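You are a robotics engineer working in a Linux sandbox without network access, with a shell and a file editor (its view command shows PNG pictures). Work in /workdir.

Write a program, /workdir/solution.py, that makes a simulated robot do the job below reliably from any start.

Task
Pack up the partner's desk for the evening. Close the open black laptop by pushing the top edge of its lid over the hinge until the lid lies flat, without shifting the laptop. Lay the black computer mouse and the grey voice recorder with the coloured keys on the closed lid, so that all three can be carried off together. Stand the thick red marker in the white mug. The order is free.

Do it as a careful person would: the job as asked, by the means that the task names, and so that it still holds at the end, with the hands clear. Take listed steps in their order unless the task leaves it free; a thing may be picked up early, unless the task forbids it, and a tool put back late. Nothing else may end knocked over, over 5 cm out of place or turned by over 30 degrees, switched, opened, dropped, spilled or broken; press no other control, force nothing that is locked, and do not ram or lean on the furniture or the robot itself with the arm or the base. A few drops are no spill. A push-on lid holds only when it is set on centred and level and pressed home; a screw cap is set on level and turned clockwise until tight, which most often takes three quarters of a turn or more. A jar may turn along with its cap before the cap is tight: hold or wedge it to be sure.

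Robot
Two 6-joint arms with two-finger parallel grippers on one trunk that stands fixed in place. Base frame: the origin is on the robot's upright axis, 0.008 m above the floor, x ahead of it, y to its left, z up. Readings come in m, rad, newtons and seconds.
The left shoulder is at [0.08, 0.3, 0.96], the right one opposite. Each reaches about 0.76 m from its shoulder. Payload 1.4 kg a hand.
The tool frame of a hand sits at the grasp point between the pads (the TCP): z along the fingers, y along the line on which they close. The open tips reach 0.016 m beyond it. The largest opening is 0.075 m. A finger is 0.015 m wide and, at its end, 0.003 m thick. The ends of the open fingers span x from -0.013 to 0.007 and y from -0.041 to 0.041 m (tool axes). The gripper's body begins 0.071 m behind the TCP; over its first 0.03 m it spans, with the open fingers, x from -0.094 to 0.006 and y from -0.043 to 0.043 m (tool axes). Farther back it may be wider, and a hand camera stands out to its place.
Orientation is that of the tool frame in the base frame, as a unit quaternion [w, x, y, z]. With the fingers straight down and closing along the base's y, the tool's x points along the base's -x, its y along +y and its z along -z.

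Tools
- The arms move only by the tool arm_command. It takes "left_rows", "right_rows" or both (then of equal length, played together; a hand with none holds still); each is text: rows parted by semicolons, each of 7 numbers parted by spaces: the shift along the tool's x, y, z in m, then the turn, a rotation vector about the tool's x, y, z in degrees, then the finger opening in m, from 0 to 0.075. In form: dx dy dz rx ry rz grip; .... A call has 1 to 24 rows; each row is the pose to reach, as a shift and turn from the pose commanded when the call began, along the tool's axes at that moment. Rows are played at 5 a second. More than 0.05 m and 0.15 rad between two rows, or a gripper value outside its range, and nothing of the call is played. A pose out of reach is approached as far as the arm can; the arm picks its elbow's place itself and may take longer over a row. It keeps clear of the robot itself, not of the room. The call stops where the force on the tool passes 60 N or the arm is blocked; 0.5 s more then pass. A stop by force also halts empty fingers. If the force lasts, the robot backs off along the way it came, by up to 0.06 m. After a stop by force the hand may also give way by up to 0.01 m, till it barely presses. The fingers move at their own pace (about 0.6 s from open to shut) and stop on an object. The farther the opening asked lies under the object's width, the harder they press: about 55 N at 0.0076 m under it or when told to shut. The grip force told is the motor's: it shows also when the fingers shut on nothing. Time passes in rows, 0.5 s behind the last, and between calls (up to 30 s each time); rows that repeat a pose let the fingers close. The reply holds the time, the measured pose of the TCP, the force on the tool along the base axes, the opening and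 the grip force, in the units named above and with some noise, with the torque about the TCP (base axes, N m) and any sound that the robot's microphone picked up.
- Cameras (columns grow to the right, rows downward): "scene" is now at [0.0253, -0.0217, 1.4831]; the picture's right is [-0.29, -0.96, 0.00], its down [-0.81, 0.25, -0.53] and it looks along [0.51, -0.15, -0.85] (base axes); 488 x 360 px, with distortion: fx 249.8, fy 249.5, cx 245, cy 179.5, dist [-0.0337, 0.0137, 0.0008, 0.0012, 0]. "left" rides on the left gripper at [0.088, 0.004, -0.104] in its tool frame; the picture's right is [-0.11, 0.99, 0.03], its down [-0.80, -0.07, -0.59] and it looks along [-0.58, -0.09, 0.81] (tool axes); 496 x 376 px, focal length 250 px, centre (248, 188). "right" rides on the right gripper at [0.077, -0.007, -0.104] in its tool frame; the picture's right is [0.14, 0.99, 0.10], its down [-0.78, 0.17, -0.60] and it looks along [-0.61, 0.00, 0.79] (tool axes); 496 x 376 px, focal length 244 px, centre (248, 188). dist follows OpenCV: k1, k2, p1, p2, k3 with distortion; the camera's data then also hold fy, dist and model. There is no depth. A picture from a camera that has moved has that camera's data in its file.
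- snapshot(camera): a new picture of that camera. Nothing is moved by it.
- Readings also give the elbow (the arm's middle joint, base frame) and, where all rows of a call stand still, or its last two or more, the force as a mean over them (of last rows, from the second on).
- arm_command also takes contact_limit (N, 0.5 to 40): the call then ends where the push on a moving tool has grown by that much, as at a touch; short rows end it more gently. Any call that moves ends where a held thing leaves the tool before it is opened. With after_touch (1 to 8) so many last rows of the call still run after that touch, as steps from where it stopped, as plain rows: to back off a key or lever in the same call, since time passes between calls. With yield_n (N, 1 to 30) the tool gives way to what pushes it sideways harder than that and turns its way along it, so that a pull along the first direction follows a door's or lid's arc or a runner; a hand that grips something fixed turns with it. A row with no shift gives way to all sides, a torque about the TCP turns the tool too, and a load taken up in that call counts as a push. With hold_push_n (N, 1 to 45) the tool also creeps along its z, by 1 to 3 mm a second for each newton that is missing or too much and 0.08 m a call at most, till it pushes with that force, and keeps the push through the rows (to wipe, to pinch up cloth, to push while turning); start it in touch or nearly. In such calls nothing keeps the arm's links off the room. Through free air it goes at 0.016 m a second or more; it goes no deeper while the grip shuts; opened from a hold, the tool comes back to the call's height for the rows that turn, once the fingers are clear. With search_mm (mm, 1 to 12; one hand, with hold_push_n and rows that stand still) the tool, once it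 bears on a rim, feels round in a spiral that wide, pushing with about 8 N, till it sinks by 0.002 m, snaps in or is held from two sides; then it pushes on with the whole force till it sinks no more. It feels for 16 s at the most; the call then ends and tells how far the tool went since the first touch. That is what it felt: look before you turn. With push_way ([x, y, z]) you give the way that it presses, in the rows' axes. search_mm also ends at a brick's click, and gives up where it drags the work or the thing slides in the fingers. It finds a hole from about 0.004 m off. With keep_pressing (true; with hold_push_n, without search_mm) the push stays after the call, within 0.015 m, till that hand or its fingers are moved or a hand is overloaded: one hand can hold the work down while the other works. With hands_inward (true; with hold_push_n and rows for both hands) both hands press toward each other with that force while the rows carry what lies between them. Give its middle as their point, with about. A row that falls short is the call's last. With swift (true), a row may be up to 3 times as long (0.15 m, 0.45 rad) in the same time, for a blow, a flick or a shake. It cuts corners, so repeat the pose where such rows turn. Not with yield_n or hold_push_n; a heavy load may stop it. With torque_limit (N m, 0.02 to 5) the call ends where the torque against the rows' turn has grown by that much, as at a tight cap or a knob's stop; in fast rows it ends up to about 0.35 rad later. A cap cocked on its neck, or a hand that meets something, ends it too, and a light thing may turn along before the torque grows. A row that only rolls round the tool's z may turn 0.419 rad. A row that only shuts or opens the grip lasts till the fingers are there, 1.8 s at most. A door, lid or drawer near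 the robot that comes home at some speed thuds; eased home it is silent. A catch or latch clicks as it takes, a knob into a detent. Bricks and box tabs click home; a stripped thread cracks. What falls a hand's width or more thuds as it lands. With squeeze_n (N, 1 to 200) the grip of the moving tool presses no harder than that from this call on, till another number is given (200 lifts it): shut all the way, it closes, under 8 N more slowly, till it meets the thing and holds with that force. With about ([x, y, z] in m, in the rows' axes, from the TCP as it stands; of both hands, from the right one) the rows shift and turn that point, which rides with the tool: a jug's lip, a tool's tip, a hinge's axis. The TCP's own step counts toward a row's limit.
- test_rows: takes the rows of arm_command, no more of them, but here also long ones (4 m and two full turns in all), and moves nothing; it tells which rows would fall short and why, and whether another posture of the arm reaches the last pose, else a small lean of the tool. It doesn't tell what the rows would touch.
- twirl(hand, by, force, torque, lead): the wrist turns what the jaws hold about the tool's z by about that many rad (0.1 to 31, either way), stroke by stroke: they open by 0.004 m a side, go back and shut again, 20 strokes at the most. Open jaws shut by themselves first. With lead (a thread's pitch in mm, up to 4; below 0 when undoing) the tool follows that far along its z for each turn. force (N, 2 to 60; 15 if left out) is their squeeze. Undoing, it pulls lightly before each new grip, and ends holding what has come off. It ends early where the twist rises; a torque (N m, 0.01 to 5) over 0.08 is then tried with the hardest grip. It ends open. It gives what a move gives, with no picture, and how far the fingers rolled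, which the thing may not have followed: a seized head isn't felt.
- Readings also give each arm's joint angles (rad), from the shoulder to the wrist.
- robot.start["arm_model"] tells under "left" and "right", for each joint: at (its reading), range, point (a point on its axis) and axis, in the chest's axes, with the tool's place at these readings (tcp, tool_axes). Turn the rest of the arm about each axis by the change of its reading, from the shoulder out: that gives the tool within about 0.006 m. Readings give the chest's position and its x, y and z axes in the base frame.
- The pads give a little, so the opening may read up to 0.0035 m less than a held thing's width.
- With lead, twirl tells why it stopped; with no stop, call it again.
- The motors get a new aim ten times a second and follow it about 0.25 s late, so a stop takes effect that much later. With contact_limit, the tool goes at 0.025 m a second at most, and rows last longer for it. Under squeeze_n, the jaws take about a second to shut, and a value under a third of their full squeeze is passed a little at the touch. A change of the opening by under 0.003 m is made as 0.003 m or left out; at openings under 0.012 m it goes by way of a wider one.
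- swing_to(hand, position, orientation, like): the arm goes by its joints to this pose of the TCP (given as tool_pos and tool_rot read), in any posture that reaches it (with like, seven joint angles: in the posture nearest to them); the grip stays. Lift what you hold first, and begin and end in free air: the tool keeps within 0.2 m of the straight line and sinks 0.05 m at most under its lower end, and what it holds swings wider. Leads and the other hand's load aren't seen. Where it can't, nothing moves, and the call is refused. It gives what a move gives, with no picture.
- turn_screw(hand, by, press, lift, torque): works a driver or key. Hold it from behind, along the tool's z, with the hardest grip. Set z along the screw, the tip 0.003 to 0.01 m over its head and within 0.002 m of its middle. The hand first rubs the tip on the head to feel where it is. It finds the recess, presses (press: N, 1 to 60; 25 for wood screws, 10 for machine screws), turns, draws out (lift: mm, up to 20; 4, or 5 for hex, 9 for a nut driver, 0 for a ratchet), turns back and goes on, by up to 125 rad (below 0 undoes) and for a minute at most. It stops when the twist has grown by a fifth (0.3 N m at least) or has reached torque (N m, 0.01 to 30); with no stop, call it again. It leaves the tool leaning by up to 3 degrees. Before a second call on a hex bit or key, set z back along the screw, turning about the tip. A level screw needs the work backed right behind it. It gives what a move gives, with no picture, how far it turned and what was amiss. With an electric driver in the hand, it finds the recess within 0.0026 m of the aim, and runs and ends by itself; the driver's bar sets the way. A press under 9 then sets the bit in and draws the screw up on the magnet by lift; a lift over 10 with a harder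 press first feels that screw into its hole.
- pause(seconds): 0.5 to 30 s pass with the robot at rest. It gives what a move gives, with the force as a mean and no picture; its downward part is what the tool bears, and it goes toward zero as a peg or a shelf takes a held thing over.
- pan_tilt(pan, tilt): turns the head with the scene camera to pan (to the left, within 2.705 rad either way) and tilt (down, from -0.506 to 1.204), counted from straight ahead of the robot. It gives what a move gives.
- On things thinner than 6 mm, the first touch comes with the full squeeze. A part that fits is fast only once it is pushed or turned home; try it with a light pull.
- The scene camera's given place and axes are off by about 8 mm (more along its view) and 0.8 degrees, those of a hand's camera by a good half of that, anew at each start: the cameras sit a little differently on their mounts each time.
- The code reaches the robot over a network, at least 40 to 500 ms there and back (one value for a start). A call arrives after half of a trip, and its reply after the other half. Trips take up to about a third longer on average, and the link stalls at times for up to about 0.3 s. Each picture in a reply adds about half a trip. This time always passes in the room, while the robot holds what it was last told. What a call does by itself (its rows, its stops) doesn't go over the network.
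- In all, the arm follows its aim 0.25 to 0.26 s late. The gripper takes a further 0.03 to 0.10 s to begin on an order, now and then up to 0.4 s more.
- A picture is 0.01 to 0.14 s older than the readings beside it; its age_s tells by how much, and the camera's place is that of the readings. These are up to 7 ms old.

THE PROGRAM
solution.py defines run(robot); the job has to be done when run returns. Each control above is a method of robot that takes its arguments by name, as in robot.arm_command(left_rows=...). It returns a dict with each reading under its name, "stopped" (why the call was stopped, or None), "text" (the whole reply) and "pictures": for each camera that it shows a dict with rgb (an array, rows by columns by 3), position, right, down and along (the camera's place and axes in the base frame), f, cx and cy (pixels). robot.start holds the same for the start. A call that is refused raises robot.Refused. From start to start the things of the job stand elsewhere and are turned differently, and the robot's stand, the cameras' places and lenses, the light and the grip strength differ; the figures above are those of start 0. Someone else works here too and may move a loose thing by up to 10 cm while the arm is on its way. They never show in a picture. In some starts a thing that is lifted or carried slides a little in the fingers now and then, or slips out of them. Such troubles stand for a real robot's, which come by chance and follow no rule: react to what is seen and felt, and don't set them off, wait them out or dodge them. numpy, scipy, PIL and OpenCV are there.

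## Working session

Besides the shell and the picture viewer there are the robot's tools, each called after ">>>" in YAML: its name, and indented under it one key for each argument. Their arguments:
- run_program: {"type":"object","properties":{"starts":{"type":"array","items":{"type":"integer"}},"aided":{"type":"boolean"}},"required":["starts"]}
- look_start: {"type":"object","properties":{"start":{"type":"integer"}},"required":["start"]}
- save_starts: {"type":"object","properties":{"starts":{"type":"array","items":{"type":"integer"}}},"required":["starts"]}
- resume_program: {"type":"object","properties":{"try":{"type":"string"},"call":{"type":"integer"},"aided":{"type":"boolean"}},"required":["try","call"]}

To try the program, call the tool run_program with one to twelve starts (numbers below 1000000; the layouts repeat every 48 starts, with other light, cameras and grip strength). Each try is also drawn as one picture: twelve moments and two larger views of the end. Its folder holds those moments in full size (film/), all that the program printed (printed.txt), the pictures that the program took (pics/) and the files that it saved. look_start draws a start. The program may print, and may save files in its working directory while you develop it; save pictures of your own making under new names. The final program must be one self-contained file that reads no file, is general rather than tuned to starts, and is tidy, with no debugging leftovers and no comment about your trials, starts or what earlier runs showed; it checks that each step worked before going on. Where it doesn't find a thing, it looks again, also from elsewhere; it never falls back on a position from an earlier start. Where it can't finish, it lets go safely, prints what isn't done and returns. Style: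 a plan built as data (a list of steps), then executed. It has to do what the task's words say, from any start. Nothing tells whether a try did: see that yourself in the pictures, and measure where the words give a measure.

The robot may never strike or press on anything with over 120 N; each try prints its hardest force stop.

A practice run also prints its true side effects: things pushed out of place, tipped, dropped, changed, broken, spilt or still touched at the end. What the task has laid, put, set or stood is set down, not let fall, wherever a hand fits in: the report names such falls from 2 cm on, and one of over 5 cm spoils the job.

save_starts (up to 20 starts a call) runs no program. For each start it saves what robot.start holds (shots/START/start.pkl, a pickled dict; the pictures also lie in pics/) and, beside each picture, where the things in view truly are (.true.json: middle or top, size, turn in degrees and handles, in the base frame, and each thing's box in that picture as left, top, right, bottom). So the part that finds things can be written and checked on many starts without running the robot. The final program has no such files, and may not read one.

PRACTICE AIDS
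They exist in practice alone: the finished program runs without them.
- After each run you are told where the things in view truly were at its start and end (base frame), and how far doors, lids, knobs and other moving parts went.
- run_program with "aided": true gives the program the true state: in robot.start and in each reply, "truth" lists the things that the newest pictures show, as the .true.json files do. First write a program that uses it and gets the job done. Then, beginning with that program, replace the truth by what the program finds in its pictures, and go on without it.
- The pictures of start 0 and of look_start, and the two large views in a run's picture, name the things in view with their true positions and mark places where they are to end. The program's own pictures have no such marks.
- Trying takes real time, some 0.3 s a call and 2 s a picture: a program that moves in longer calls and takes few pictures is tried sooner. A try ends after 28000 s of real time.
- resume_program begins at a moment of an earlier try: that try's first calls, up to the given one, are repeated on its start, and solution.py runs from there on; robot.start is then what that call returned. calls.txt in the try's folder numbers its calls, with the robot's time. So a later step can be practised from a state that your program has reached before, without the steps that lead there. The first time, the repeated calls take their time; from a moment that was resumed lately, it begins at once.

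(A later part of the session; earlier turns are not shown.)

```bash
cd /workdir/dev && cat parts/60_steps.py eyes_truth.py truth.py only_lid.py build.py lidsum.sh
```

```text
# ---------------------------------------------------------------- the steps


class Job:
    """The steps of the job, each of which checks its own outcome."""

    def __init__(self, robot):
        self.robot = robot
        self.arms = [Arm(robot, "left"), Arm(robot, "right")]
        self.arms[0].other, self.arms[1].other = self.arms[::-1]
        self.eyes = Eyes(robot, self.arms)
        self.world = None

    def move(self, arm, posture, load=None, ignore=()):
        arm.follow(route(self.world, arm, posture, load, ignore), pace=0.04 if load is None else 0.025)

    def travel(self, arm, pos, rot, load=None, ignore=()):
        self.move(arm, arm.within_reach(pos, rot), load, ignore)

    def survey(self):
        for arm in self.arms:
            if np.abs(arm.aim - arm.rest).max() > 0.1:
                self.move(arm, arm.rest)
        self.world = self.eyes.survey(self.world)

    def clear_view(self):
        for arm in self.arms:
            arm.anchor()
            arm.follow([arm.rest])
        self.survey()

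    def hold_base(self, hold, push):
        """Presses the palm rest down, and back against the level push on the lid."""
        down = min(8 + 1.5 * push, hold.force)
        hold.arm.bear(hold.posture, -down * UP - min(0.6 * push, hold.grip * down) * heading(self.world.laptop.yaw))
        if np.linalg.norm((hold.arm.pos - hold.arm.kin.pose(hold.posture)[0])[:2]) > 0.03:
            raise Setback("the hand on the palm rest has slid")
        DEBUG('   held', np.round((hold.arm.pos - hold.arm.kin.pose(hold.posture)[0]) * 1000), np.round(hold.arm.push, 1))

    def leave_base(self, hold):
        arm = hold.arm
        arm.relax()
        arm.glide(0.03 * UP)
        arm.glide(way_out(self.world, arm))
        self.move(arm, arm.rest)

    def push_lid(self, push):
        """Takes the edge along its arc with just the force that it needs, to the arc's end or until it stands."""
        arm, hold, laptop = push.arm, push.hold, self.world.laptop
        track, rots = arm.kin.pose(push.path)
        free = unit(arm.kin.pose(push.behind)[0] - track[0])
        arm.bear(push.path[0], -3 * free, pace=0.012)
        miss = np.clip(dot(arm.pos - track[0], free), -0.02, 0.035) * free[2]
        track += np.outer(np.clip(1 + (push.arc - laptop.angle) / 1.3, 0, 1), miss * UP)
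        DEBUG('miss', miss)
        at, lead, need, met, stalls = 0, 0, 0.0, 0.0, 0
        for _ in range(70):
            goal, home = min(at + lead, len(track) - 1), push.arc[at] < 12 * DEG
            axes, lean = laptop.lid_axes(push.arc[goal]), min(push.leans[goal], 58 * DEG)
            inward = np.maximum((need + 2.5) * np.tan([lean - 6 * DEG, lean]), 25 * (lean - 38 * DEG))
            astray = (arm.pos - track[at]) @ axes * [1, 1, 0]
            if np.linalg.norm(astray) > 0.055:
                raise Setback("the fingers slipped off the lid")
            back_on_track = axes.T @ arm.stiffness @ axes @ (np.clip(astray, -0.006, 0.006) - astray)
            force = axes @ (np.clip(back_on_track, -6, 6) * [1, 1, 0] - [inward[0], 0.0, need + 2.5])
            ahead = dot(force, heading(laptop.yaw))
            if hold and abs(ahead - met) > 3:
                met = ahead
                self.hold_base(hold, met)
            before = arm.pos
            arm.bear(arm.within_reach(before + track[goal] - track[at], rots[goal]), force,
                     (inward[0] - inward[1]) * axes[:, 0], pace=0.006 if home else 0.02)
            stalls = stalls + 1 if dot(before - arm.pos, axes[:, 2]) < 0.0025 else 0
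            need = max(-dot(arm.push, axes[:, 2]), need + 2.0 if stalls else 0.0)
            reached = np.linalg.norm(track - arm.pos, axis=1).argmin()
            at, lead = reached, int(np.clip(reached - at - 1, 1, 4))
            laptop.angle = push.arc[at]
            DEBUG('lid', round(push.arc[at] / DEG), np.round(astray[:2] * 1000), np.round(arm.push @ axes), stalls, self.eyes.lid(arm))
            if hold and at >= len(track) - 3 or home and stalls >= 3 and need > 12 or need > 34:
                return

    def leave_lid(self, push):
        arm, hold = push.arm, push.hold
        arm.relax()
        arm.glide(0.03 * unit(UP + self.world.laptop.lid_axes(self.world.laptop.angle)[:, 2]))
        arm.glide(0.04 * UP)
        self.move(arm, arm.rest)
        if hold:
            self.leave_base(hold)

    def shut_lid(self):
        caution = 0
        for _ in range(4):
            angle = self.world.laptop.angle
            if angle < 2 * DEG:
                return
            push = plan_shutting(self.world, self.arms, min(caution, 2))
            arm, hold = push.arm, push.hold
            DEBUG('plan', arm.side, push.cost, hold and np.round([hold.force, hold.until / DEG, hold.grip], 2))
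            arm.grip = 0.0
            self.move(arm, push.above)
            try:
                if hold:
                    pos, rot = hold.arm.kin.pose(hold.posture)
                    hold.arm.grip = 0.0
                    self.travel(hold.arm, pos + 0.03 * UP, rot)
                    hold.arm.settle(pos + 0.025 * UP, rot, 0.004)
                    hold.arm.glide(-0.025 * UP)
                    self.hold_base(hold, 0.0)
                arm.follow([push.behind], pace=0.02)
                self.push_lid(push)
            except Setback as setback:
                print(setback)
            self.leave_lid(push)
            DEBUG('end', self.eyes.lid(arm))
            self.survey()
            caution += self.world.laptop.angle > angle - 15 * DEG

    def pick(self, grasp, thing):
        arm, lift = grasp.arm, hover_height(thing)
        arm.set_grip(OPENINGS[thing.name])
        pos, rot = grasp.tool(thing.foot, frame(grasp.yaw))
        self.travel(arm, pos + (lift + 0.03) * UP, rot)
        self.eyes.peek(arm)
        arm.glide(-0.03 * UP)
        arm.settle(pos + lift * UP, rot)
        DEBUG('hover', (arm.pos - pos - lift * UP) * 1000)
        self.eyes.peek(arm)
        arm.glide(-(lift - 0.008) * UP)
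        arm.settle(pos, rot, rounds=2)
        DEBUG('down', (arm.pos - pos) * 1000, arm.reply[arm.side + '_force'])
        self.eyes.peek(arm)
        arm.set_grip(0.0)
        DEBUG('grip', arm.width)
        arm.glide(0.045 * UP)
        DEBUG('lifted', arm.width)
        self.eyes.peek(arm)

    def lay_on_lid(self, name, follower):
        for _ in range(3):
            thing = self.world.things[name]
            if thing.foot[2] > self.world.desk + 0.01:
                return
            plan = plan_transfer(self.world, self.arms, thing, self.world.things.get(follower))
            if plan is None:
                self.drag(thing)
                self.survey()
                continue
            grasp, foot, yaw = plan
            arm = grasp.arm
            self.pick(grasp, thing)
            pos, rot = grasp.tool(foot, frame(yaw))
            self.travel(arm, pos + 0.025 * UP, rot, grasp.load(thing), [name])
            DEBUG('sink', arm.sink(0.04), (arm.pos - pos) * 1000, arm.reply[arm.side + '_force'], arm.width)
            arm.set_grip(OPEN)
            arm.glide((hover_height(thing) + 0.02) * UP)
            self.survey()
            DEBUG('laid', (self.world.things[name].foot - foot) * 1000)

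    def drag(self, thing):
        arm = min(self.arms, key=lambda arm: np.linalg.norm(thing.foot - arm.kin.base))
        top = thing.foot + thing.size * UP
        pitch, side, roll = grid(np.radians(np.arange(10, 91, 2.5)), [-0.4, 0, 0.4], np.linspace(-1.6, 1.6, 9)).T
        rot = aimed(arm, top, pitch, side, roll)
        cost = pose_cost(arm, top - rot @ TIP, rot, 0.0, self.world.solids(thing.name), self.world.desk, 0.03) - 3 * pitch
        rot = rot[cost.argmin()]
        DEBUG('drag', arm.side, cost.min(), pitch[cost.argmin()], roll[cost.argmin()])
        arm.set_grip(0.0)
        self.travel(arm, top - rot @ TIP + 0.03 * UP, rot)
        arm.settle(top - rot @ TIP + 0.025 * UP, rot)
        self.eyes.peek(arm)
        DEBUG('sink', arm.sink(0.04), (arm.pos + rot @ TIP - top) * 1000, arm.reply[arm.side + '_force'])
        for _ in range(4):
            arm.glide(-0.025 * heading(arm.aim[0]), pace=0.008)
            DEBUG('dragged', (arm.pos + rot @ TIP - top) * 1000, arm.reply[arm.side + '_force'], self.eyes.now(arm).things[thing.name].foot - thing.foot)
        self.eyes.peek(arm)
        arm.glide(0.06 * UP)

    def stand_marker(self):
        marker, mug = self.world.things["marker"], self.world.things["mug"]
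        grasp = plan_marker_grasp(self.world, self.arms, marker)
        arm = grasp.arm
        self.pick(grasp, marker)
        feet, axes, _ = standing_poses(mug, marker)
        best = standing_costs(self.world, arm, marker, grasp.pos[None], grasp.rot[None]).argmin()
        pos, rot = grasp.tool(feet[best], axes[best])
        self.travel(arm, pos + (mug.size[2] + 0.02) * UP, rot, grasp.load(marker), ["marker"])
        arm.settle(pos + (mug.size[2] + 0.02) * UP, rot, 0.004)
        self.eyes.peek(arm)
        self.eyes.survey(self.world)
        arm.glide(-mug.size[2] * UP)
        DEBUG('sink', arm.sink(0.025), (arm.pos - pos) * 1000, arm.reply[arm.side + '_force'], arm.width)
        self.eyes.peek(arm)
        arm.set_grip(0.035)
        arm.glide(0.06 * unit(UP - rot[:, 2]))
        self.survey()


PLAN = [("clear_view",), ("shut_lid",), ("lay_on_lid", "recorder", "mouse"), ("lay_on_lid", "mouse", None), ("stand_marker",)]


def run(robot):
    job = Job(robot)
    for name, *args in PLAN:
        DEBUG(name, args)
        try:
            getattr(job, name)(*args)
        except Setback as setback:
            print(setback)
            for arm in sorted(job.arms, key=lambda arm: -arm.pos[2]):
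                arm.relax()
                arm.glide(0.05 * UP)
                arm.anchor()
            job.survey()


class Eyes:
    def __init__(self, robot, arms):
        self.robot = robot; self.T = {t['name']: t for t in robot.start['truth']}; self.l0 = true_world(self.T).laptop

    def survey(self, world):
        if world is None:
            self.robot.pan_tilt(pan=0.0, tilt=0.95)
        r = self.robot.snapshot(camera='scene'); self.T.update({t['name']: t for t in r['truth']})
        w = true_world(self.T)
        g = grid(np.arange(0.3, 0.6, 0.03), np.arange(-0.3, 0.4, 0.03), [w.desk])
        w.bare = world.bare if world else g[g[:, 0] > w.things['recorder'].foot[0] - 0.02]
        return w

    def now(self, arm):
        self.T.update({t['name']: t for t in arm.reply['truth']}); return true_world(self.T)

    def lid(self, arm):
        l = self.now(arm).laptop; return round(l.angle / DEG, 1), np.round((l.foot[:2] - self.l0.foot[:2]) * 1000).tolist(), round((l.yaw - self.l0.yaw) / DEG), self.T['partner laptop'].get('tilt')

    def peek(self, arm):
        self.robot.snapshot(camera=arm.side)


def true_world(T):
    desk = T['mug']['foot_top_z'][0] if 'mug' in T else T['partner laptop']['foot_top_z'][0]
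    w = World(desk)
    t = T['partner laptop']
    w.laptop = Laptop(np.array([*t['centre'][:2], desk]), (t['yaw'] - 90) * DEG, T['partner laptop lid']['now'] * DEG)
    for n, k in [('mouse', 'computer mouse'), ('recorder', 'voice recorder'), ('marker', 'marker'), ('mug', 'mug')]:
        if k not in T: continue
        t = T[k]; foot = np.array([*t['centre'][:2], t['foot_top_z'][0]]); yaw = t['yaw'] * DEG; size = np.array(SIZES[n])
        if n in ('mouse', 'recorder'): yaw += np.pi / 2; size = np.array(t['size'])[[1, 0, 2]]
        if n == 'mug': foot = foot - 0.019 * heading(yaw)
        w.things[n] = Thing(n, foot, yaw, size)
    return w

PLAN = PLAN[:2]
import glob,sys,re
mode=sys.argv[1] if len(sys.argv)>1 else 'dev'
src=''.join(open(f).read() for f in sorted(glob.glob('/workdir/dev/parts/*.py')))
if mode=='final':
    src=''.join(l for l in src.splitlines(True) if not l.strip().startswith('DEBUG('))
    open('/workdir/solution.py','w').write(src)
else:
    src+=open('/workdir/dev/tail.py').read()
    open('/workdir/dev/sol.py','w').write(src)
    for extra in sys.argv[2:]: src+=open(extra).read()
    open('/workdir/solution.py','w').write(src)
#!/bin/bash
for r in $(ls /workdir/runs | grep ^$1); do echo == $r $(grep -c '# lid' /workdir/runs/$r/debug.txt); /workdir/dev/dbg.sh $r | grep -vE '^ (lid|held|clear|shut)' | cut -c1-150 | head -${2:-12} | tr '\n' ';'; echo; done
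```

>>> run_program:
  starts: [4,16,15,7,8,9,2,33]
  aided: true

```text
start 4: the program ran to its end; ended at 228 s after 127 calls; force stops 0; side effects: none; picture: runs/019_start4/film.png
truly, at the start (base frame, m): partner laptop lid middle [0.682, -0.181, 0.898], turned to 101.5 degrees (shut 0.0, open 105.0); computer mouse middle [0.642, 0.173, 0.776], turned 101.0 degrees; partner laptop middle [0.536, -0.175, 0.766], turned -92.0 degrees; voice recorder middle [0.458, 0.126, 0.769], turned 97.0 degrees; marker middle [0.517, 0.249, 0.767], turned -71.0 degrees; mug middle [0.624, 0.305, 0.806], turned 178.0 degrees; partner laptop print key middle [0.574, -0.326, 0.772], slid to -0.0 (shut 0.0, open 0.002); voice recorder record key middle [0.462, 0.127, 0.782], slid to -0.0 (shut 0.0, open 0.002); voice recorder stop key middle [0.483, 0.13, 0.782], slid to -0.0 (shut 0.0, open 0.002); voice recorder play key middle [0.505, 0.132, 0.782], slid to -0.0 (shut 0.0, open 0.002); partner laptop power key middle [0.628, -0.328, 0.772], slid to -0.0 (shut 0.0, open 0.002)
truly, at the end (base frame, m): partner laptop lid middle [0.681, -0.181, 0.898], turned to 101.2 degrees (shut 0.0, open 105.0); computer mouse middle [0.642, 0.173, 0.776], turned 101.0 degrees; partner laptop middle [0.536, -0.175, 0.766], turned -92.0 degrees; voice recorder middle [0.458, 0.126, 0.769], turned 97.0 degrees; marker middle [0.517, 0.249, 0.767], turned -71.0 degrees; mug middle [0.624, 0.305, 0.806], turned 178.0 degrees; partner laptop print key middle [0.574, -0.326, 0.773], slid to -0.0 (shut 0.0, open 0.002); voice recorder record key middle [0.462, 0.127, 0.782], slid to -0.0 (shut 0.0, open 0.002)
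truly, parts that move: partner laptop lid turns from 0 (shut) to 105 (open) degrees: 101.5 at the start, 101.2 to 101.5 on the way, 101.2 at the end; partner laptop print key slides from 0 (shut) to 2 (open) mm: -0 at the start, -0 to -0 on the way, -0 at the end; voice recorder record key slides from 0 (shut) to 2 (open) mm: -0 at the start, -0 to -0 on the way, -0 at the end; voice recorder stop key slides from 0 (shut) to 2 (open) mm: -0 at the start, -0 to -0 on the way, -0 at the end; voice recorder play key slides from 0 (shut) to 2 (open) mm: -0 at the start, -0 to -0 on the way, -0 at the end; partner laptop power key slides from 0 (shut) to 2 (open) mm: -0 at the start, -0 to -0 on the way, -0 at the end
the hand on the palm rest has slid
the hand on the palm rest has slid
the hand on the palm rest has slid
the hand on the palm rest has slid

start 16: the program ran to its end; ended at 232 s after 133 calls; force stops 0; side effects: none; picture: runs/019_start16/film.png
truly, at the start (base frame, m): partner laptop lid middle [0.669, -0.204, 0.881], turned to 105.0 degrees (shut 0.0, open 105.0); computer mouse middle [0.607, 0.12, 0.762], turned 174.0 degrees; partner laptop middle [0.517, -0.194, 0.751], turned -94.0 degrees; voice recorder middle [0.425, 0.215, 0.755], turned -172.0 degrees; marker middle [0.396, 0.359, 0.753], turned -28.0 degrees; mug middle [0.546, 0.306, 0.791], turned 110.0 degrees; voice recorder play key middle [0.418, 0.262, 0.767], slid to -0.0 (shut 0.0, open 0.002); voice recorder stop key middle [0.421, 0.24, 0.767], slid to -0.0 (shut 0.0, open 0.002); voice recorder record key middle [0.424, 0.219, 0.767], slid to -0.0 (shut 0.0, open 0.002); partner laptop print key middle [0.55, -0.346, 0.758], slid to -0.0 (shut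 0.0, open 0.002); partner laptop power key middle [0.603, -0.35, 0.758], slid to -0.0 (shut 0.0, open 0.002); court diary middle [0.825, 0.208, 0.784], turned -72.0 degrees; summons sheet middle [0.761, 0.52, 0.744], its own corners [[0.599, 0.602, 0.744], [0.63, 0.394, 0.744], [0.924, 0.439, 0.744], [0.892, 0.646, 0.744]], 100% lying open
truly, at the end (base frame, m): partner laptop lid middle [0.668, -0.205, 0.881], turned to 104.8 degrees (shut 0.0, open 105.0); computer mouse middle [0.607, 0.12, 0.762], turned 174.0 degrees; partner laptop middle [0.516, -0.194, 0.751], turned -94.0 degrees; voice recorder middle [0.425, 0.215, 0.755], turned -172.0 degrees; marker middle [0.396, 0.359, 0.753], turned -28.0 degrees; mug middle [0.546, 0.306, 0.791], turned 110.0 degrees; voice recorder play key middle [0.418, 0.262, 0.767], slid to -0.0 (shut 0.0, open 0.002); voice recorder stop key middle [0.421, 0.24, 0.767], slid to -0.0 (shut 0.0, open 0.002); voice recorder record key middle [0.424, 0.219, 0.767], slid to -0.0 (shut 0.0, open 0.002); partner laptop print key middle [0.549, -0.346, 0.758], slid to -0.0 (shut 0.0, open 0.002)
truly, parts that move: partner laptop lid turns from 0 (shut) to 105 (open) degrees: 105 at the start, 104.8 to 105 on the way, 104.8 at the end; voice recorder play key slides from 0 (shut) to 2 (open) mm: -0 at the start, -0 to -0 on the way, -0 at the end; voice recorder stop key slides from 0 (shut) to 2 (open) mm: -0 at the start, -0 to -0 on the way, -0 at the end; voice recorder record key slides from 0 (shut) to 2 (open) mm: -0 at the start, -0 to -0 on the way, -0 at the end; partner laptop print key slides from 0 (shut) to 2 (open) mm: -0 at the start, -0 to -0 on the way, -0 at the end; partner laptop power key slides from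 0 (shut) to 2 (open) mm: -0 at the start, -0 to -0 on the way, -0 at the end
the hand on the palm rest has slid
the hand on the palm rest has slid
the hand on the palm rest has slid
the hand on the palm rest has slid

start 15: the program ran to its end; ended at 276 s after 225 calls; force stops 0; side effects: none; picture: runs/019_start15/film.png
truly, at the start (base frame, m): partner laptop lid middle [0.519, -0.221, 0.892], turned to 101.0 degrees (shut 0.0, open 105.0); computer mouse middle [0.679, 0.148, 0.771], turned -156.0 degrees; partner laptop middle [0.656, -0.173, 0.76], turned 109.0 degrees; voice recorder middle [0.589, 0.135, 0.763], turned -8.0 degrees; marker middle [0.519, 0.171, 0.761], turned -86.0 degrees; mug middle [0.644, 0.323, 0.8], turned 28.0 degrees; partner laptop power key middle [0.515, -0.064, 0.767], slid to -0.0 (shut 0.0, open 0.002); voice recorder play key middle [0.583, 0.087, 0.776], slid to -0.0 (shut 0.0, open 0.002); partner laptop print key middle [0.566, -0.047, 0.767], slid to -0.0 (shut 0.0, open 0.002)
truly, at the end (base frame, m): partner laptop lid middle [0.573, -0.202, 0.89], turned to 73.7 degrees (shut 0.0, open 105.0); computer mouse middle [0.679, 0.148, 0.771], turned -156.0 degrees; partner laptop middle [0.656, -0.173, 0.76], turned 109.0 degrees; voice recorder middle [0.589, 0.135, 0.763], turned -8.0 degrees; marker middle [0.519, 0.171, 0.761], turned -86.0 degrees; mug middle [0.644, 0.323, 0.8], turned 28.0 degrees
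truly, parts that move: partner laptop lid turns from 0 (shut) to 105 (open) degrees: 101 at the start, 73.7 to 101 on the way, 73.7 at the end; partner laptop power key slides from 0 (shut) to 2 (open) mm: -0 at the start, -0 to -0 on the way, -0 at the end; voice recorder play key slides from 0 (shut) to 2 (open) mm: -0 at the start, -0 to -0 on the way, -0 at the end; partner laptop print key slides from 0 (shut) to 2 (open) mm: -0 at the start, -0 to -0 on the way, -0 at the end
the fingers slipped off the lid
the fingers slipped off the lid
the fingers slipped off the lid
the fingers slipped off the lid

start 7: the program ran to its end; ended at 231 s after 194 calls; force stops 0; side effects: none; picture: runs/019_start7/film.png
truly, at the start (base frame, m): partner laptop lid middle [0.476, -0.271, 0.885], turned to 105.0 degrees (shut 0.0, open 105.0); computer mouse middle [0.591, 0.054, 0.767], turned -90.0 degrees; partner laptop middle [0.49, -0.119, 0.755], turned 175.0 degrees; voice recorder middle [0.408, 0.135, 0.758], turned 91.0 degrees; marker middle [0.416, 0.276, 0.756], turned 173.0 degrees; mug middle [0.549, 0.222, 0.795], turned 63.0 degrees; voice recorder record key middle [0.412, 0.135, 0.771], slid to -0.0 (shut 0.0, open 0.002); voice recorder stop key middle [0.434, 0.135, 0.771], slid to -0.0 (shut 0.0, open 0.002); voice recorder play key middle [0.456, 0.135, 0.771], slid to -0.0 (shut 0.0, open 0.002); partner laptop power key middle [0.332, -0.202, 0.762], slid to -0.0 (shut 0.0, open 0.002); partner laptop print key middle [0.337, -0.149, 0.762], slid to -0.0 (shut 0.0, open 0.002); summons sheet middle [0.777, 0.434, 0.748], its own corners [[0.626, 0.535, 0.748], [0.632, 0.325, 0.748], [0.928, 0.333, 0.748], [0.923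, 0.543, 0.747]], 100% lying open
truly, at the end (base frame, m): partner laptop lid middle [0.48, -0.226, 0.889], turned to 83.7 degrees (shut 0.0, open 105.0); computer mouse middle [0.591, 0.054, 0.767], turned -90.0 degrees; partner laptop middle [0.49, -0.118, 0.755], turned 175.0 degrees; voice recorder middle [0.408, 0.135, 0.758], turned 91.0 degrees; marker middle [0.416, 0.276, 0.756], turned 173.0 degrees; mug middle [0.549, 0.222, 0.795], turned 63.0 degrees; partner laptop power key middle [0.332, -0.201, 0.762], slid to -0.0 (shut 0.0, open 0.002); partner laptop print key middle [0.337, -0.147, 0.762], slid to -0.0 (shut 0.0, open 0.002); voice recorder record key middle [0.412, 0.135, 0.771], slid to -0.0 (shut 0.0, open 0.002); voice recorder stop key middle [0.434, 0.135, 0.771], slid to -0.0 (shut 0.0, open 0.002); voice recorder play key middle [0.456, 0.135, 0.771], slid to -0.0 (shut 0.0, open 0.002)
truly, parts that move: partner laptop lid turns from 0 (shut) to 105 (open) degrees: 105 at the start, 83.7 to 105 on the way, 83.7 at the end; voice recorder record key slides from 0 (shut) to 2 (open) mm: -0 at the start, -0 to -0 on the way, -0 at the end; voice recorder stop key slides from 0 (shut) to 2 (open) mm: -0 at the start, -0 to -0 on the way, -0 at the end; voice recorder play key slides from 0 (shut) to 2 (open) mm: -0 at the start, -0 to -0 on the way, -0 at the end; partner laptop power key slides from 0 (shut) to 2 (open) mm: -0 at the start, -0 to -0 on the way, -0 at the end; partner laptop print key slides from 0 (shut) to 2 (open) mm: -0 at the start, -0 to -0 on the way, -0 at the end
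the fingers slipped off the lid
the fingers slipped off the lid
the fingers slipped off the lid
the fingers slipped off the lid

start 8: the program ran to its end; ended at 122 s after 110 calls; force stops 0; side effects: none; picture: runs/019_start8/film.png
truly, at the start (base frame, m): partner laptop lid middle [0.741, -0.101, 0.897], turned to 105.0 degrees (shut 0.0, open 105.0); computer mouse middle [0.625, 0.131, 0.78], turned 71.0 degrees; partner laptop middle [0.589, -0.122, 0.767], turned -82.0 degrees; voice recorder middle [0.452, 0.141, 0.77], turned -100.0 degrees; marker middle [0.422, 0.315, 0.768], turned -117.0 degrees; mug middle [0.593, 0.291, 0.807], turned 78.0 degrees; voice recorder play key middle [0.405, 0.15, 0.783], slid to -0.0 (shut 0.0, open 0.002); voice recorder stop key middle [0.426, 0.146, 0.783], slid to -0.0 (shut 0.0, open 0.002); voice recorder record key middle [0.448, 0.142, 0.783], slid to -0.0 (shut 0.0, open 0.002); partner laptop print key middle [0.654, -0.264, 0.774], slid to -0.0 (shut 0.0, open 0.002); partner laptop power key middle [0.706, -0.256, 0.774], slid to -0.0 (shut 0.0, open 0.002); summons sheet middle [0.765, 0.515, 0.76], its own corners [[0.599, 0.591, 0.76], [0.638, 0.384, 0.76], [0.93, 0.44, 0.76], [0.891, 0.646, 0.76]], 100% lying open
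truly, at the end (base frame, m): partner laptop lid middle [0.588, -0.122, 0.781], turned to -0.0 degrees (shut 0.0, open 105.0); computer mouse middle [0.625, 0.131, 0.78], turned 71.0 degrees; partner laptop middle [0.589, -0.122, 0.767], turned -82.0 degrees; voice recorder middle [0.452, 0.141, 0.77], turned -100.0 degrees; marker middle [0.422, 0.315, 0.768], turned -117.0 degrees; mug middle [0.593, 0.291, 0.807], turned 78.0 degrees; voice recorder play key middle [0.405, 0.15, 0.783], slid to -0.0 (shut 0.0, open 0.002); voice recorder stop key middle [0.426, 0.146, 0.783], slid to -0.0 (shut 0.0, open 0.002); voice recorder record key middle [0.448, 0.142, 0.783], slid to -0.0 (shut 0.0, open 0.002)
truly, parts that move: partner laptop lid turns from 0 (shut) to 105 (open) degrees: 105 at the start, -0 to 105.2 on the way, -0 at the end; voice recorder play key slides from 0 (shut) to 2 (open) mm: -0 at the start, -0 to -0 on the way, -0 at the end; voice recorder stop key slides from 0 (shut) to 2 (open) mm: -0 at the start, -0 to -0 on the way, -0 at the end; voice recorder record key slides from 0 (shut) to 2 (open) mm: -0 at the start, -0 to -0 on the way, -0 at the end; partner laptop print key slides from 0 (shut) to 2 (open) mm: -0 at the start, -0 to -0 on the way, -0 at the end; partner laptop power key slides from 0 (shut) to 2 (open) mm: -0 at the start, -0 to -0 on the way, -0 at the end

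start 9: the program ran to its end; ended at 264 s after 182 calls; force stops 0; side effects: none; picture: runs/019_start9/film.png
truly, at the start (base frame, m): partner laptop lid middle [0.582, -0.206, 0.881], turned to 105.0 degrees (shut 0.0, open 105.0); computer mouse middle [0.643, 0.152, 0.762], turned 75.0 degrees; partner laptop middle [0.585, -0.054, 0.751], turned 179.0 degrees; voice recorder middle [0.477, 0.182, 0.755], turned 10.0 degrees; marker middle [0.443, 0.379, 0.753], turned 77.0 degrees; mug middle [0.526, 0.36, 0.791], turned -150.0 degrees; voice recorder record key middle [0.478, 0.178, 0.768], slid to -0.0 (shut 0.0, open 0.002); partner laptop power key middle [0.434, -0.148, 0.758], slid to -0.0 (shut 0.0, open 0.002); voice recorder stop key middle [0.482, 0.156, 0.768], slid to -0.0 (shut 0.0, open 0.002); voice recorder play key middle [0.485, 0.134, 0.768], slid to -0.0 (shut 0.0, open 0.002); partner laptop print key middle [0.435, -0.094, 0.758], slid to -0.0 (shut 0.0, open 0.002)
truly, at the end (base frame, m): partner laptop lid middle [0.584, -0.138, 0.88], turned to 72.5 degrees (shut 0.0, open 105.0); computer mouse middle [0.643, 0.152, 0.762], turned 75.0 degrees; partner laptop middle [0.585, -0.054, 0.751], turned 179.0 degrees; voice recorder middle [0.477, 0.182, 0.755], turned 10.0 degrees; marker middle [0.443, 0.379, 0.753], turned 77.0 degrees; mug middle [0.526, 0.36, 0.791], turned -150.0 degrees; voice recorder record key middle [0.478, 0.178, 0.768], slid to -0.0 (shut 0.0, open 0.002); voice recorder stop key middle [0.482, 0.156, 0.768], slid to -0.0 (shut 0.0, open 0.002)
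truly, parts that move: partner laptop lid turns from 0 (shut) to 105 (open) degrees: 105 at the start, 72.5 to 105 on the way, 72.5 at the end; voice recorder record key slides from 0 (shut) to 2 (open) mm: -0 at the start, -0 to -0 on the way, -0 at the end; partner laptop power key slides from 0 (shut) to 2 (open) mm: -0 at the start, -0 to -0 on the way, -0 at the end; voice recorder stop key slides from 0 (shut) to 2 (open) mm: -0 at the start, -0 to -0 on the way, -0 at the end; voice recorder play key slides from 0 (shut) to 2 (open) mm: -0 at the start, -0 to -0 on the way, -0 at the end; partner laptop print key slides from 0 (shut) to 2 (open) mm: -0 at the start, -0 to -0 on the way, -0 at the end
the fingers slipped off the lid
the fingers slipped off the lid
the fingers slipped off the lid
the fingers slipped off the lid

start 2: the program ran to its end; ended at 152 s after 199 calls; force stops 0; side effects: none; picture: runs/019_start2/film.png
truly, at the start (base frame, m): partner laptop lid middle [0.515, -0.251, 0.894], turned to 104.7 degrees (shut 0.0, open 105.0); computer mouse middle [0.642, 0.13, 0.775], turned -171.0 degrees; partner laptop middle [0.664, -0.223, 0.764], turned 101.0 degrees; voice recorder middle [0.464, 0.117, 0.767], turned 85.0 degrees; marker middle [0.509, 0.232, 0.765], turned -73.0 degrees; mug middle [0.605, 0.26, 0.804], turned 138.0 degrees; voice recorder record key middle [0.468, 0.117, 0.78], slid to -0.0 (shut 0.0, open 0.002); voice recorder stop key middle [0.49, 0.115, 0.78], slid to -0.0 (shut 0.0, open 0.002); voice recorder play key middle [0.512, 0.113, 0.78], slid to -0.0 (shut 0.0, open 0.002); partner laptop power key middle [0.542, -0.094, 0.771], slid to -0.0 (shut 0.0, open 0.002); partner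 laptop print key middle [0.594, -0.084, 0.771], slid to -0.0 (shut 0.0, open 0.002)
truly, at the end (base frame, m): partner laptop lid middle [0.637, -0.201, 0.778], turned to -0.0 degrees (shut 0.0, open 105.0); computer mouse middle [0.642, 0.13, 0.775], turned -171.0 degrees; partner laptop middle [0.636, -0.202, 0.764], turned 106.0 degrees; voice recorder middle [0.464, 0.117, 0.767], turned 85.0 degrees; marker middle [0.509, 0.232, 0.765], turned -73.0 degrees; mug middle [0.605, 0.26, 0.804], turned 138.0 degrees; voice recorder record key middle [0.468, 0.117, 0.78], slid to -0.0 (shut 0.0, open 0.002)
truly, parts that move: partner laptop lid turns from 0 (shut) to 105 (open) degrees: 104.7 at the start, -0 to 104.7 on the way, -0 at the end; voice recorder record key slides from 0 (shut) to 2 (open) mm: -0 at the start, -0 to -0 on the way, -0 at the end; voice recorder stop key slides from 0 (shut) to 2 (open) mm: -0 at the start, -0 to -0 on the way, -0 at the end; voice recorder play key slides from 0 (shut) to 2 (open) mm: -0 at the start, -0 to -0 on the way, -0 at the end; partner laptop power key slides from 0 (shut) to 2 (open) mm: -0 at the start, -0 to -0 on the way, -0 at the end; partner laptop print key slides from 0 (shut) to 2 (open) mm: -0 at the start, -0 to -0 on the way, -0 at the end
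the hand on the palm rest has slid

start 33: the program ran to its end; ended at 139 s after 119 calls; force stops 0; side effects: none; picture: runs/019_start33/film.png
truly, at the start (base frame, m): partner laptop lid middle [0.479, -0.266, 0.889], turned to 105.0 degrees (shut 0.0, open 105.0); computer mouse middle [0.724, 0.098, 0.772], turned 130.0 degrees; partner laptop middle [0.628, -0.235, 0.759], turned 102.0 degrees; voice recorder middle [0.549, 0.128, 0.763], turned -90.0 degrees; marker middle [0.532, 0.271, 0.761], turned -36.0 degrees; mug middle [0.735, 0.224, 0.799], turned -107.0 degrees; voice recorder play key middle [0.501, 0.128, 0.775], slid to -0.0 (shut 0.0, open 0.002); voice recorder stop key middle [0.523, 0.128, 0.775], slid to -0.0 (shut 0.0, open 0.002); voice recorder record key middle [0.545, 0.128, 0.775], slid to -0.0 (shut 0.0, open 0.002); partner laptop print key middle [0.555, -0.097, 0.766], slid to -0.0 (shut 0.0, open 0.002)
truly, at the end (base frame, m): partner laptop lid middle [0.629, -0.234, 0.773], turned to -0.0 degrees (shut 0.0, open 105.0); computer mouse middle [0.724, 0.098, 0.772], turned 130.0 degrees; partner laptop middle [0.628, -0.235, 0.759], turned 102.0 degrees; voice recorder middle [0.549, 0.128, 0.763], turned -90.0 degrees; marker middle [0.532, 0.271, 0.761], turned -36.0 degrees; mug middle [0.735, 0.224, 0.799], turned -107.0 degrees
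truly, parts that move: partner laptop lid turns from 0 (shut) to 105 (open) degrees: 105 at the start, -0 to 105 on the way, -0 at the end; voice recorder play key slides from 0 (shut) to 2 (open) mm: -0 at the start, -0 to -0 on the way, -0 at the end; voice recorder stop key slides from 0 (shut) to 2 (open) mm: -0 at the start, -0 to -0 on the way, -0 at the end; voice recorder record key slides from 0 (shut) to 2 (open) mm: -0 at the start, -0 to -0 on the way, -0 at the end; partner laptop print key slides from 0 (shut) to 2 (open) mm: -0 at the start, -0 to -0 on the way, -0 at the end
```

```bash
cd /workdir/dev && ./lidsum.sh 019; cat tail.py; cat dbg.sh
```

```text
== 019_start15 47
 plan right 1.4122 [17.15 49. 0.1 ]; miss -0.0005; fingers slipped off the lid; end (84.8, [0, 0], 0, 0); plan right 0.9919 [15.19 48.8 0.1 ]; miss 0.0003; fingers slipped off the lid; end (84.6, [0, 0], 0, 0); plan right 0.9837 [15.19 48.6 0.1 ]; miss 0.0003; fingers slipped off the lid; end (84.4, [0, 0], 0, 0);
== 019_start16 8
 plan right 1.3293 [20.31 45. 0.6 ]; miss 0.0103; hand on the palm rest has slid; end (105, [0, 0], 0, 0); plan right 1.5069 [20.85 49. 0.6 ]; miss 0.011; hand on the palm rest has slid; end (104.9, [-1, 0], 0, 0); plan right 1.7098 [20.87 48.9 0.6 ]; miss 0.0107; hand on the palm rest has slid; end (104.9, [-1, 0], 0, 0);
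== 019_start2 72
 plan right 3.0146 [12.86 72.7 0.1 ]; miss 0.0; hand on the palm rest has slid; end (38.1, [-28, 21], 5, 0); plan right 0.3682 None; miss -0.0026; call 185 ['heard: thud']; end (-0, [-28, 21], 5, 0);
== 019_start33 38
 plan right 2.1944 [13.86 61. 0.1 ]; miss -0.0009; end (60.2, [0, 0], 0, 0); plan right 0.6706 None; miss 0.0001; call 98 ['heard: thud']; end (-0, [0, 0], 0, 0);
== 019_start4 7
 plan right 1.3819 [20.38 45.5 0.6 ]; miss 0.0322; hand on the palm rest has slid; end (101.4, [0, 0], 0, 0); plan right 1.5719 [20.92 49.4 0.6 ]; miss 0.0315; hand on the palm rest has slid; end (101.3, [0, 0], 0, 0); plan right 1.7773 [20.92 49.3 0.6 ]; miss 0.0315; hand on the palm rest has slid; end (101.3, [0, 0], 0, 0);
== 019_start7 37
 plan right 0.4691 [33.12 45. 0.6 ]; miss 0.0003; fingers slipped off the lid; end (84.6, [0, 0], 0, 0); plan right 0.413 [30.39 36.6 0.1 ]; miss -0.0002; fingers slipped off the lid; end (84.2, [0, 1], 0, 0); plan right 0.4174 [30.41 36.2 0.1 ]; miss -0.0001; fingers slipped off the lid; end (84, [0, 1], 0, 0);
== 019_start8 30
 plan left 8.234 [33.12 45. 0.6 ]; miss 0.0171; end (40.2, [0, 0], 0, 0); plan right 0.3122 None; miss -0.0057; end (-0, [0, 0], 0, 0);
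== 019_start9 35
 plan right 0.4721 [33.12 41. 0.6 ]; miss 0.0003; fingers slipped off the lid; end (73.5, [0, 0], 0, 0); plan right 0.3263 [29.23 37.5 0.1 ]; miss -0.0012; fingers slipped off the lid; end (73.2, [0, 0], 0, 0); plan right 0.3273 [29.23 37.2 0.1 ]; miss -0.0016; fingers slipped off the lid; end (72.8, [0, 0], 0, 0);


def DEBUG(*a):
    print('  #', *[np.round(x, 4) if isinstance(x, (float, np.ndarray)) else x for x in a])


_run = run


def run(robot):
    import pickle, traceback
    log = [('start', {}, robot.start)]

    class Logged:
        Refused, start = robot.Refused, robot.start

        def __getattr__(self, name):
            def call(**kw):
                reply = getattr(robot, name)(**kw)
                log.append((name, kw, reply))
                extra = [l for l in reply['text'].splitlines() if not l.startswith(('left_', 'right_', 'left joints', 'right joints', 'chest', 'head', 'time', 'taken', 'truth', 'stops so'))]
                if extra and name != 'test_rows': DEBUG('call', len(log) - 1, extra)
                return reply
            return call
    import io, contextlib, sys
    buf = io.StringIO()
    try:
        with contextlib.redirect_stdout(buf):
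            try:
                _run(Logged())
            except Exception:
                print(traceback.format_exc()[-900:])
    finally:
        open('debug.txt', 'w').write(buf.getvalue())
        print(''.join(l for l in buf.getvalue().splitlines(True) if not l.startswith('  #')), end='')
        pickle.dump(log, open('log.pkl', 'wb'))
#!/bin/bash
cut -c4-190 /workdir/runs/$1/debug.txt | sed 's/  */ /g;s/np.float64//g;s/\.0\([],]\)/\1/g;s/\[ /[/g;s/array//g'
```

```bash
cd /workdir/dev && ./dbg.sh 019_start9 | head -40; ./dbg.sh 019_start4 | head -14; ./dbg.sh 019_start16 | head -12; cat lidlog.py
```

```text
 clear_view []
 shut_lid []
 plan right 0.4721 [33.12 41. 0.6 ]
 held [2. 1. -1.] [-0.3 0.1 -6.9]
 miss 0.0003
 held [1. -1. -2.] [-0.3 -1.7 -12.1]
 lid 105 [2. -1.] [-6. 0. -2.] 1 (105, [0, 0], 0, 0)
 lid 105 [2. -0.] [-6. -0. -4.] 2 (105, [0, 0], 0, 0)
 held [-0. -1. -2.] [-0.6 -4. -18.5]
 lid 105 [2. -0.] [-9. -0. -7.] 3 (104.9, [0, 0], 0, 0)
 lid 105 [1. -0.] [-12. -0. -9.] 4 (104.9, [0, 0], 0, 0)
 held [-2. -0. -5.] [-0.6 -6.8 -25.6]
 lid 104 [1. 0.] [-15. -0. -11.] 5 (104.8, [0, 0], 0, 0)
 lid 104 [1. 0.] [-17. -0. -13.] 6 (104.7, [0, 0], 0, 0)
 held [-5. 1. -10.] [-1. -9. -29.5]
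 lid 104 [1. 1.] [-19. -0. -15.] 7 (104.6, [0, 0], 0, 0)
 lid 103 [0. 1.] [-22. -1. -16.] 0 (103.6, [0, 0], 0, 0)
 held [-5. -0. -9.] [-1.1 -11.2 -29.3]
 lid 98 [-0. 1.] [-21. 0. -16.] 0 (98.9, [0, 0], 0, 0)
 lid 89 [-3. 0.] [-16. 1. -15.] 0 (90.4, [0, 0], 0, 0)
 held [-5. 1. -10.] [-1.1 -7.8 -28.8]
 lid 83 [-6. -2.] [-12. -0. -15.] 0 (84.3, [0, 0], 0, 0)
 lid 81 [-5. -3.] [-14. -0. -18.] 0 (81.7, [0, 0], 0, 0)
 lid 79 [-7. -3.] [-16. -0. -20.] 0 (80.2, [0, 0], 0, 0)
 held [-5. 0. -10.] [-1.1 -9.7 -29. ]
 lid 77 [-8. -4.] [-15. 1. -22.] 0 (77.9, [0, 0], 0, 0)
 lid 75 [-9. -4.] [-4. 3. -19.] 0 (73.9, [0, 0], 0, 0)
 lid 76 [-38. 8.] [0. 2. -20.] 1 (73.6, [0, 0], 0, 0)
 fingers slipped off the lid
 end (73.5, [0, 0], 0, 0)
 plan right 0.3263 [29.23 37.5 0.1 ]
 held [1. 1. -1.] [0.1 -0.3 -8. ]
 miss -0.0012
 lid 73 [2. 2.] [-1. -0. -3.] 1 (73.5, [0, 0], 0, 0)
 held [-1. 1. -2.] [-0.2 -1.3 -14.1]
 lid 72 [-6. 3.] [-2. -1. -6.] 2 (73.5, [0, 0], 0, 0)
 lid 72 [-12. 6.] [-1. -0. -9.] 3 (73.4, [0, 0], 0, 0)
 held [-4. 2. -6.] [-0.2 -2.2 -22.7]
 lid 72 [-26. 11.] [-0. -1. -11.] 4 (73.4, [0, 0], 0, 0)
 held [-6. 3. -10.] [-0.5 -2.3 -26.9]
 clear_view []
 shut_lid []
 plan right 1.3819 [20.38 45.5 0.6 ]
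 held [0. 1. -3.] [-0.3 0.4 -7.3]
 miss 0.0322
 lid 102 [7. 1.] [-3. -0. -2.] 1 (101.5, [0, 0], 0, 0)
 held [15. 12. -6.] [-0. 1. -13.7]
 lid 102 [11. 1.] [-5. 0. -4.] 0 (101.5, [0, 0], 0, 0)
 lid 102 [11. 0.] [-7. 0. -7.] 1 (101.4, [0, 0], 0, 0)
 hand on the palm rest has slid
 end (101.4, [0, 0], 0, 0)
 plan right 1.5719 [20.92 49.4 0.6 ]
 held [3. -0. -1.] [-1.3 1.6 -7. ]
 miss 0.0315
 clear_view []
 shut_lid []
 plan right 1.3293 [20.31 45. 0.6 ]
 held [3. -8. 14.] [0.4 -0.1 -9.3]
 miss 0.0103
 lid 105 [0. 3.] [-2. -0. -3.] 0 (105, [0, 0], 0, 0)
 held [22. 6. 8.] [1.6 -1.8 -17.3]
 lid 105 [2. 2.] [-4. 1. -7.] 1 (105, [0, 0], 0, 0)
 hand on the palm rest has slid
 end (105, [0, 0], 0, 0)
 plan right 1.5069 [20.85 49. 0.6 ]
 held [2. -4. 13.] [1. -1.4 -10.4]
from stiff import *
exec(open('truth.py').read())
f=sys.argv[1]; T={}; hand=sys.argv[4] if len(sys.argv)>4 else 'right'; fm=lambda a,k=0:' '.join('%.*f'%(k,x) for x in a)
for i,h,l,t,J,r in replay('../runs/'+f+'/log.pkl'):
    T.update({t['name']:t for t in r['truth']})
    if h==hand and int(sys.argv[2])<=i<=int(sys.argv[3]):
        L=true_world(T).laptop; A=L.lid_axes(L.angle); R=rotm(r[h+'_tool_rot'])
        F=np.linalg.lstsq(J[:,:3]/(STIFFNESS*SLACK)[:,None],l/SLACK,rcond=None)[0]
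        print(i,'%.1f'%(L.angle/DEG),'tip',fm((r[h+'_tool_pos']+R@TIP-L.hinge)@A*1000),'F',fm(F@A),'rd',fm(-np.array(r[h+'_force'])@A),'lag',fm(l*100),'n',fm(A[:,2]@R,2))
```

```bash
cd /workdir/dev && python3 lidlog.py 019_start9 8 100 | cut -c1-150 | head -60; cat stiff.py; git log --oneline 2>/dev/null | head
```

```text
8 105.0 tip 294 137 36 F -1 -0 0 rd 3 -5 -2 lag 0 1 -1 1 1 1 n -0.90 -0.18 0.41
14 105.0 tip 220 135 56 F 1 -0 0 rd -2 6 0 lag 0 -1 1 -1 1 1 n -0.90 -0.18 0.41
16 105.0 tip 210 134 25 F -3 -0 -2 rd -2 -2 -4 lag 2 1 0 -1 -4 1 n -0.90 -0.17 0.41
20 105.0 tip 210 135 25 F -6 -0 -2 rd -3 -5 -4 lag 2 2 2 1 -5 -0 n -0.90 -0.17 0.41
22 105.0 tip 210 135 24 F -6 0 -4 rd -6 -0 -7 lag 4 2 1 0 -9 -0 n -0.90 -0.17 0.41
26 104.9 tip 209 135 23 F -9 -0 -6 rd -9 -2 -9 lag 5 3 2 -0 -13 0 n -0.90 -0.17 0.40
28 104.9 tip 209 135 22 F -12 -0 -9 rd -10 -4 -11 lag 7 4 2 -1 -17 -0 n -0.90 -0.17 0.40
32 104.8 tip 209 135 22 F -15 -0 -11 rd -15 -0 -12 lag 8 5 3 -1 -21 -0 n -0.90 -0.16 0.40
34 104.7 tip 209 136 21 F -17 -0 -12 rd -16 -3 -15 lag 9 6 4 -1 -25 -1 n -0.90 -0.17 0.40
38 104.6 tip 208 136 21 F -20 -0 -14 rd -21 1 -16 lag 11 7 4 -1 -29 -1 n -0.91 -0.16 0.39
40 103.6 tip 208 136 20 F -22 -1 -16 rd -19 -5 -18 lag 11 7 5 -2 -32 -1 n -0.91 -0.16 0.37
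44 98.9 tip 204 135 17 F -20 0 -17 rd -17 -3 -17 lag 10 8 5 -0 -30 -2 n -0.95 -0.18 0.24
46 90.4 tip 198 133 12 F -15 1 -16 rd -12 2 -16 lag 9 7 3 -2 -22 -1 n -0.97 -0.23 0.05
50 84.3 tip 198 132 10 F -12 -0 -15 rd -11 2 -17 lag 8 6 3 -5 -19 -1 n -0.96 -0.27 -0.03
52 81.7 tip 196 131 10 F -15 -0 -18 rd -13 3 -18 lag 9 8 5 -5 -22 -1 n -0.95 -0.31 -0.04
54 80.2 tip 195 131 9 F -16 0 -20 rd -15 -1 -20 lag 9 10 5 -5 -24 -0 n -0.95 -0.32 -0.07
58 77.9 tip 193 131 8 F -15 1 -22 rd -14 -1 -21 lag 8 10 6 -4 -27 -0 n -0.94 -0.31 -0.13
60 73.9 tip 164 144 8 F -3 3 -19 rd -4 2 -16 lag 8 4 3 -6 -28 1 n -0.92 -0.32 -0.25
62 73.6 tip 143 159 8 F 1 2 -20 rd -1 4 -17 lag 8 2 1 -10 -30 1 n -0.91 -0.31 -0.27
63 73.5 tip 141 158 12 F 1 0 -1 rd 1 -1 -1 lag 0 0 -0 -0 -2 0 n -0.92 -0.31 -0.25
64 73.5 tip 155 160 32 F 2 0 1 rd 2 -1 1 lag 0 -1 -1 1 -0 -0 n -0.91 -0.31 -0.26
65 73.5 tip 193 159 43 F 2 0 1 rd 2 1 1 lag 0 -1 -1 1 -0 -0 n -0.91 -0.31 -0.26
66 73.5 tip 147 223 209 F 2 0 1 rd -2 4 -1 lag -1 -1 1 -1 -1 -1 n -0.83 -0.52 -0.21
67 73.5 tip 116 354 317 F -0 0 -0 rd -2 3 -1 lag -0 -0 0 0 -0 -1 n -0.66 -0.74 -0.11
73 73.5 tip 266 81 65 F 0 -0 -1 rd 3 -6 1 lag 0 1 -1 -0 -1 1 n -0.66 -0.35 -0.67
79 73.5 tip 199 78 45 F 1 -0 -0 rd -3 10 -0 lag 0 -2 2 -1 -1 1 n -0.65 -0.35 -0.67
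81 73.5 tip 205 82 4 F -1 -1 -2 rd -1 7 -3 lag 1 -0 1 -1 -1 1 n -0.64 -0.35 -0.69
83 73.5 tip 197 83 5 F -1 -0 -3 rd -2 4 -1 lag 1 -0 0 -0 -1 1 n -0.65 -0.35 -0.67
87 73.5 tip 191 86 4 F -2 -1 -6 rd -2 1 -5 lag 3 1 2 -2 -3 1 n -0.65 -0.37 -0.67
89 73.4 tip 177 92 4 F -2 -0 -8 rd -1 5 -7 lag 4 2 1 -1 -6 1 n -0.65 -0.38 -0.66
93 73.4 tip 162 95 3 F -1 -1 -11 rd -1 5 -11 lag 6 0 2 -3 -10 2 n -0.65 -0.38 -0.66
97 73.3 tip 153 95 3 F 1 0 -14 rd -0 7 -12 lag 7 1 1 -2 -14 2 n -0.65 -0.37 -0.66
99 73.2 tip 145 100 2 F -0 0 -16 rd -2 2 -16 lag 8 3 2 -3 -15 2 n -0.65 -0.38 -0.66
100 73.2 tip 142 99 5 F 1 0 -0 rd 1 -2 -1 lag 0 -0 -0 -0 -1 0 n -0.66 -0.38 -0.65
from common import *
from sol import *
import glob,sys
def replay(path):
    log=pickle.load(open(path,'rb')); d=log[0][2]
    K={h:Kinematics(d['arm_model'][h],np.array(d['chest position'])) for h in ('left','right')}; cmd={}
    for i,(n,kw,r) in enumerate(log):
        if n=='swing_to': cmd[kw['hand']]=(np.array(kw['position']),rotm(kw['orientation']))
        if n=='arm_command':
            h='left' if 'left_rows' in kw else 'right'; v=np.array(kw[h+'_rows'].split(';')[-1].split(),float)
            p,R=cmd[h]; cmd[h]=(p+R@v[:3],R@turn(v[3:6]*DEG))
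            if r['stopped']: cmd[h]=(np.array(r[h+'_tool_pos']),rotm(r[h+'_tool_rot'])); continue
            k=K[h]; q=k.from_readings(r[h+'_joint angles']); a=k.solve(*cmd[h])[0]
            p0,R0=k.pose(q); ps,Rs=k.pose(q+1e-5*np.eye(6)); J=np.c_[(ps-p0),turn_vector(Rs@R0.T)]/1e-5
            yield i,h,a-q,-J@np.r_[r[h+'_force'],r[h+'_moment']],J,r
if __name__=='__main__':
  for f in sorted(glob.glob('/workdir/runs/006_start[246]/log.pkl')):
    for hh in ('left','right'):
        X=np.array([(l,t) for i,h,l,t,J,r in replay(f) if h==hh])
        print(f[-16:-8],hh,' '.join('%.0f(%.2f,%.2f)'%(np.polyfit(X[:,0,j],X[:,1,j],1)[0],np.corrcoef(X[:,0,j],X[:,1,j])[0,1],np.abs(X[:,0,j]).max()) for j in range(6)))
    for i,h,l,t,J,r in replay(f):
        if 10<i<23 and h=='right': print('   ',i,np.round(l*1000).astype(int),np.round(t,2))
```

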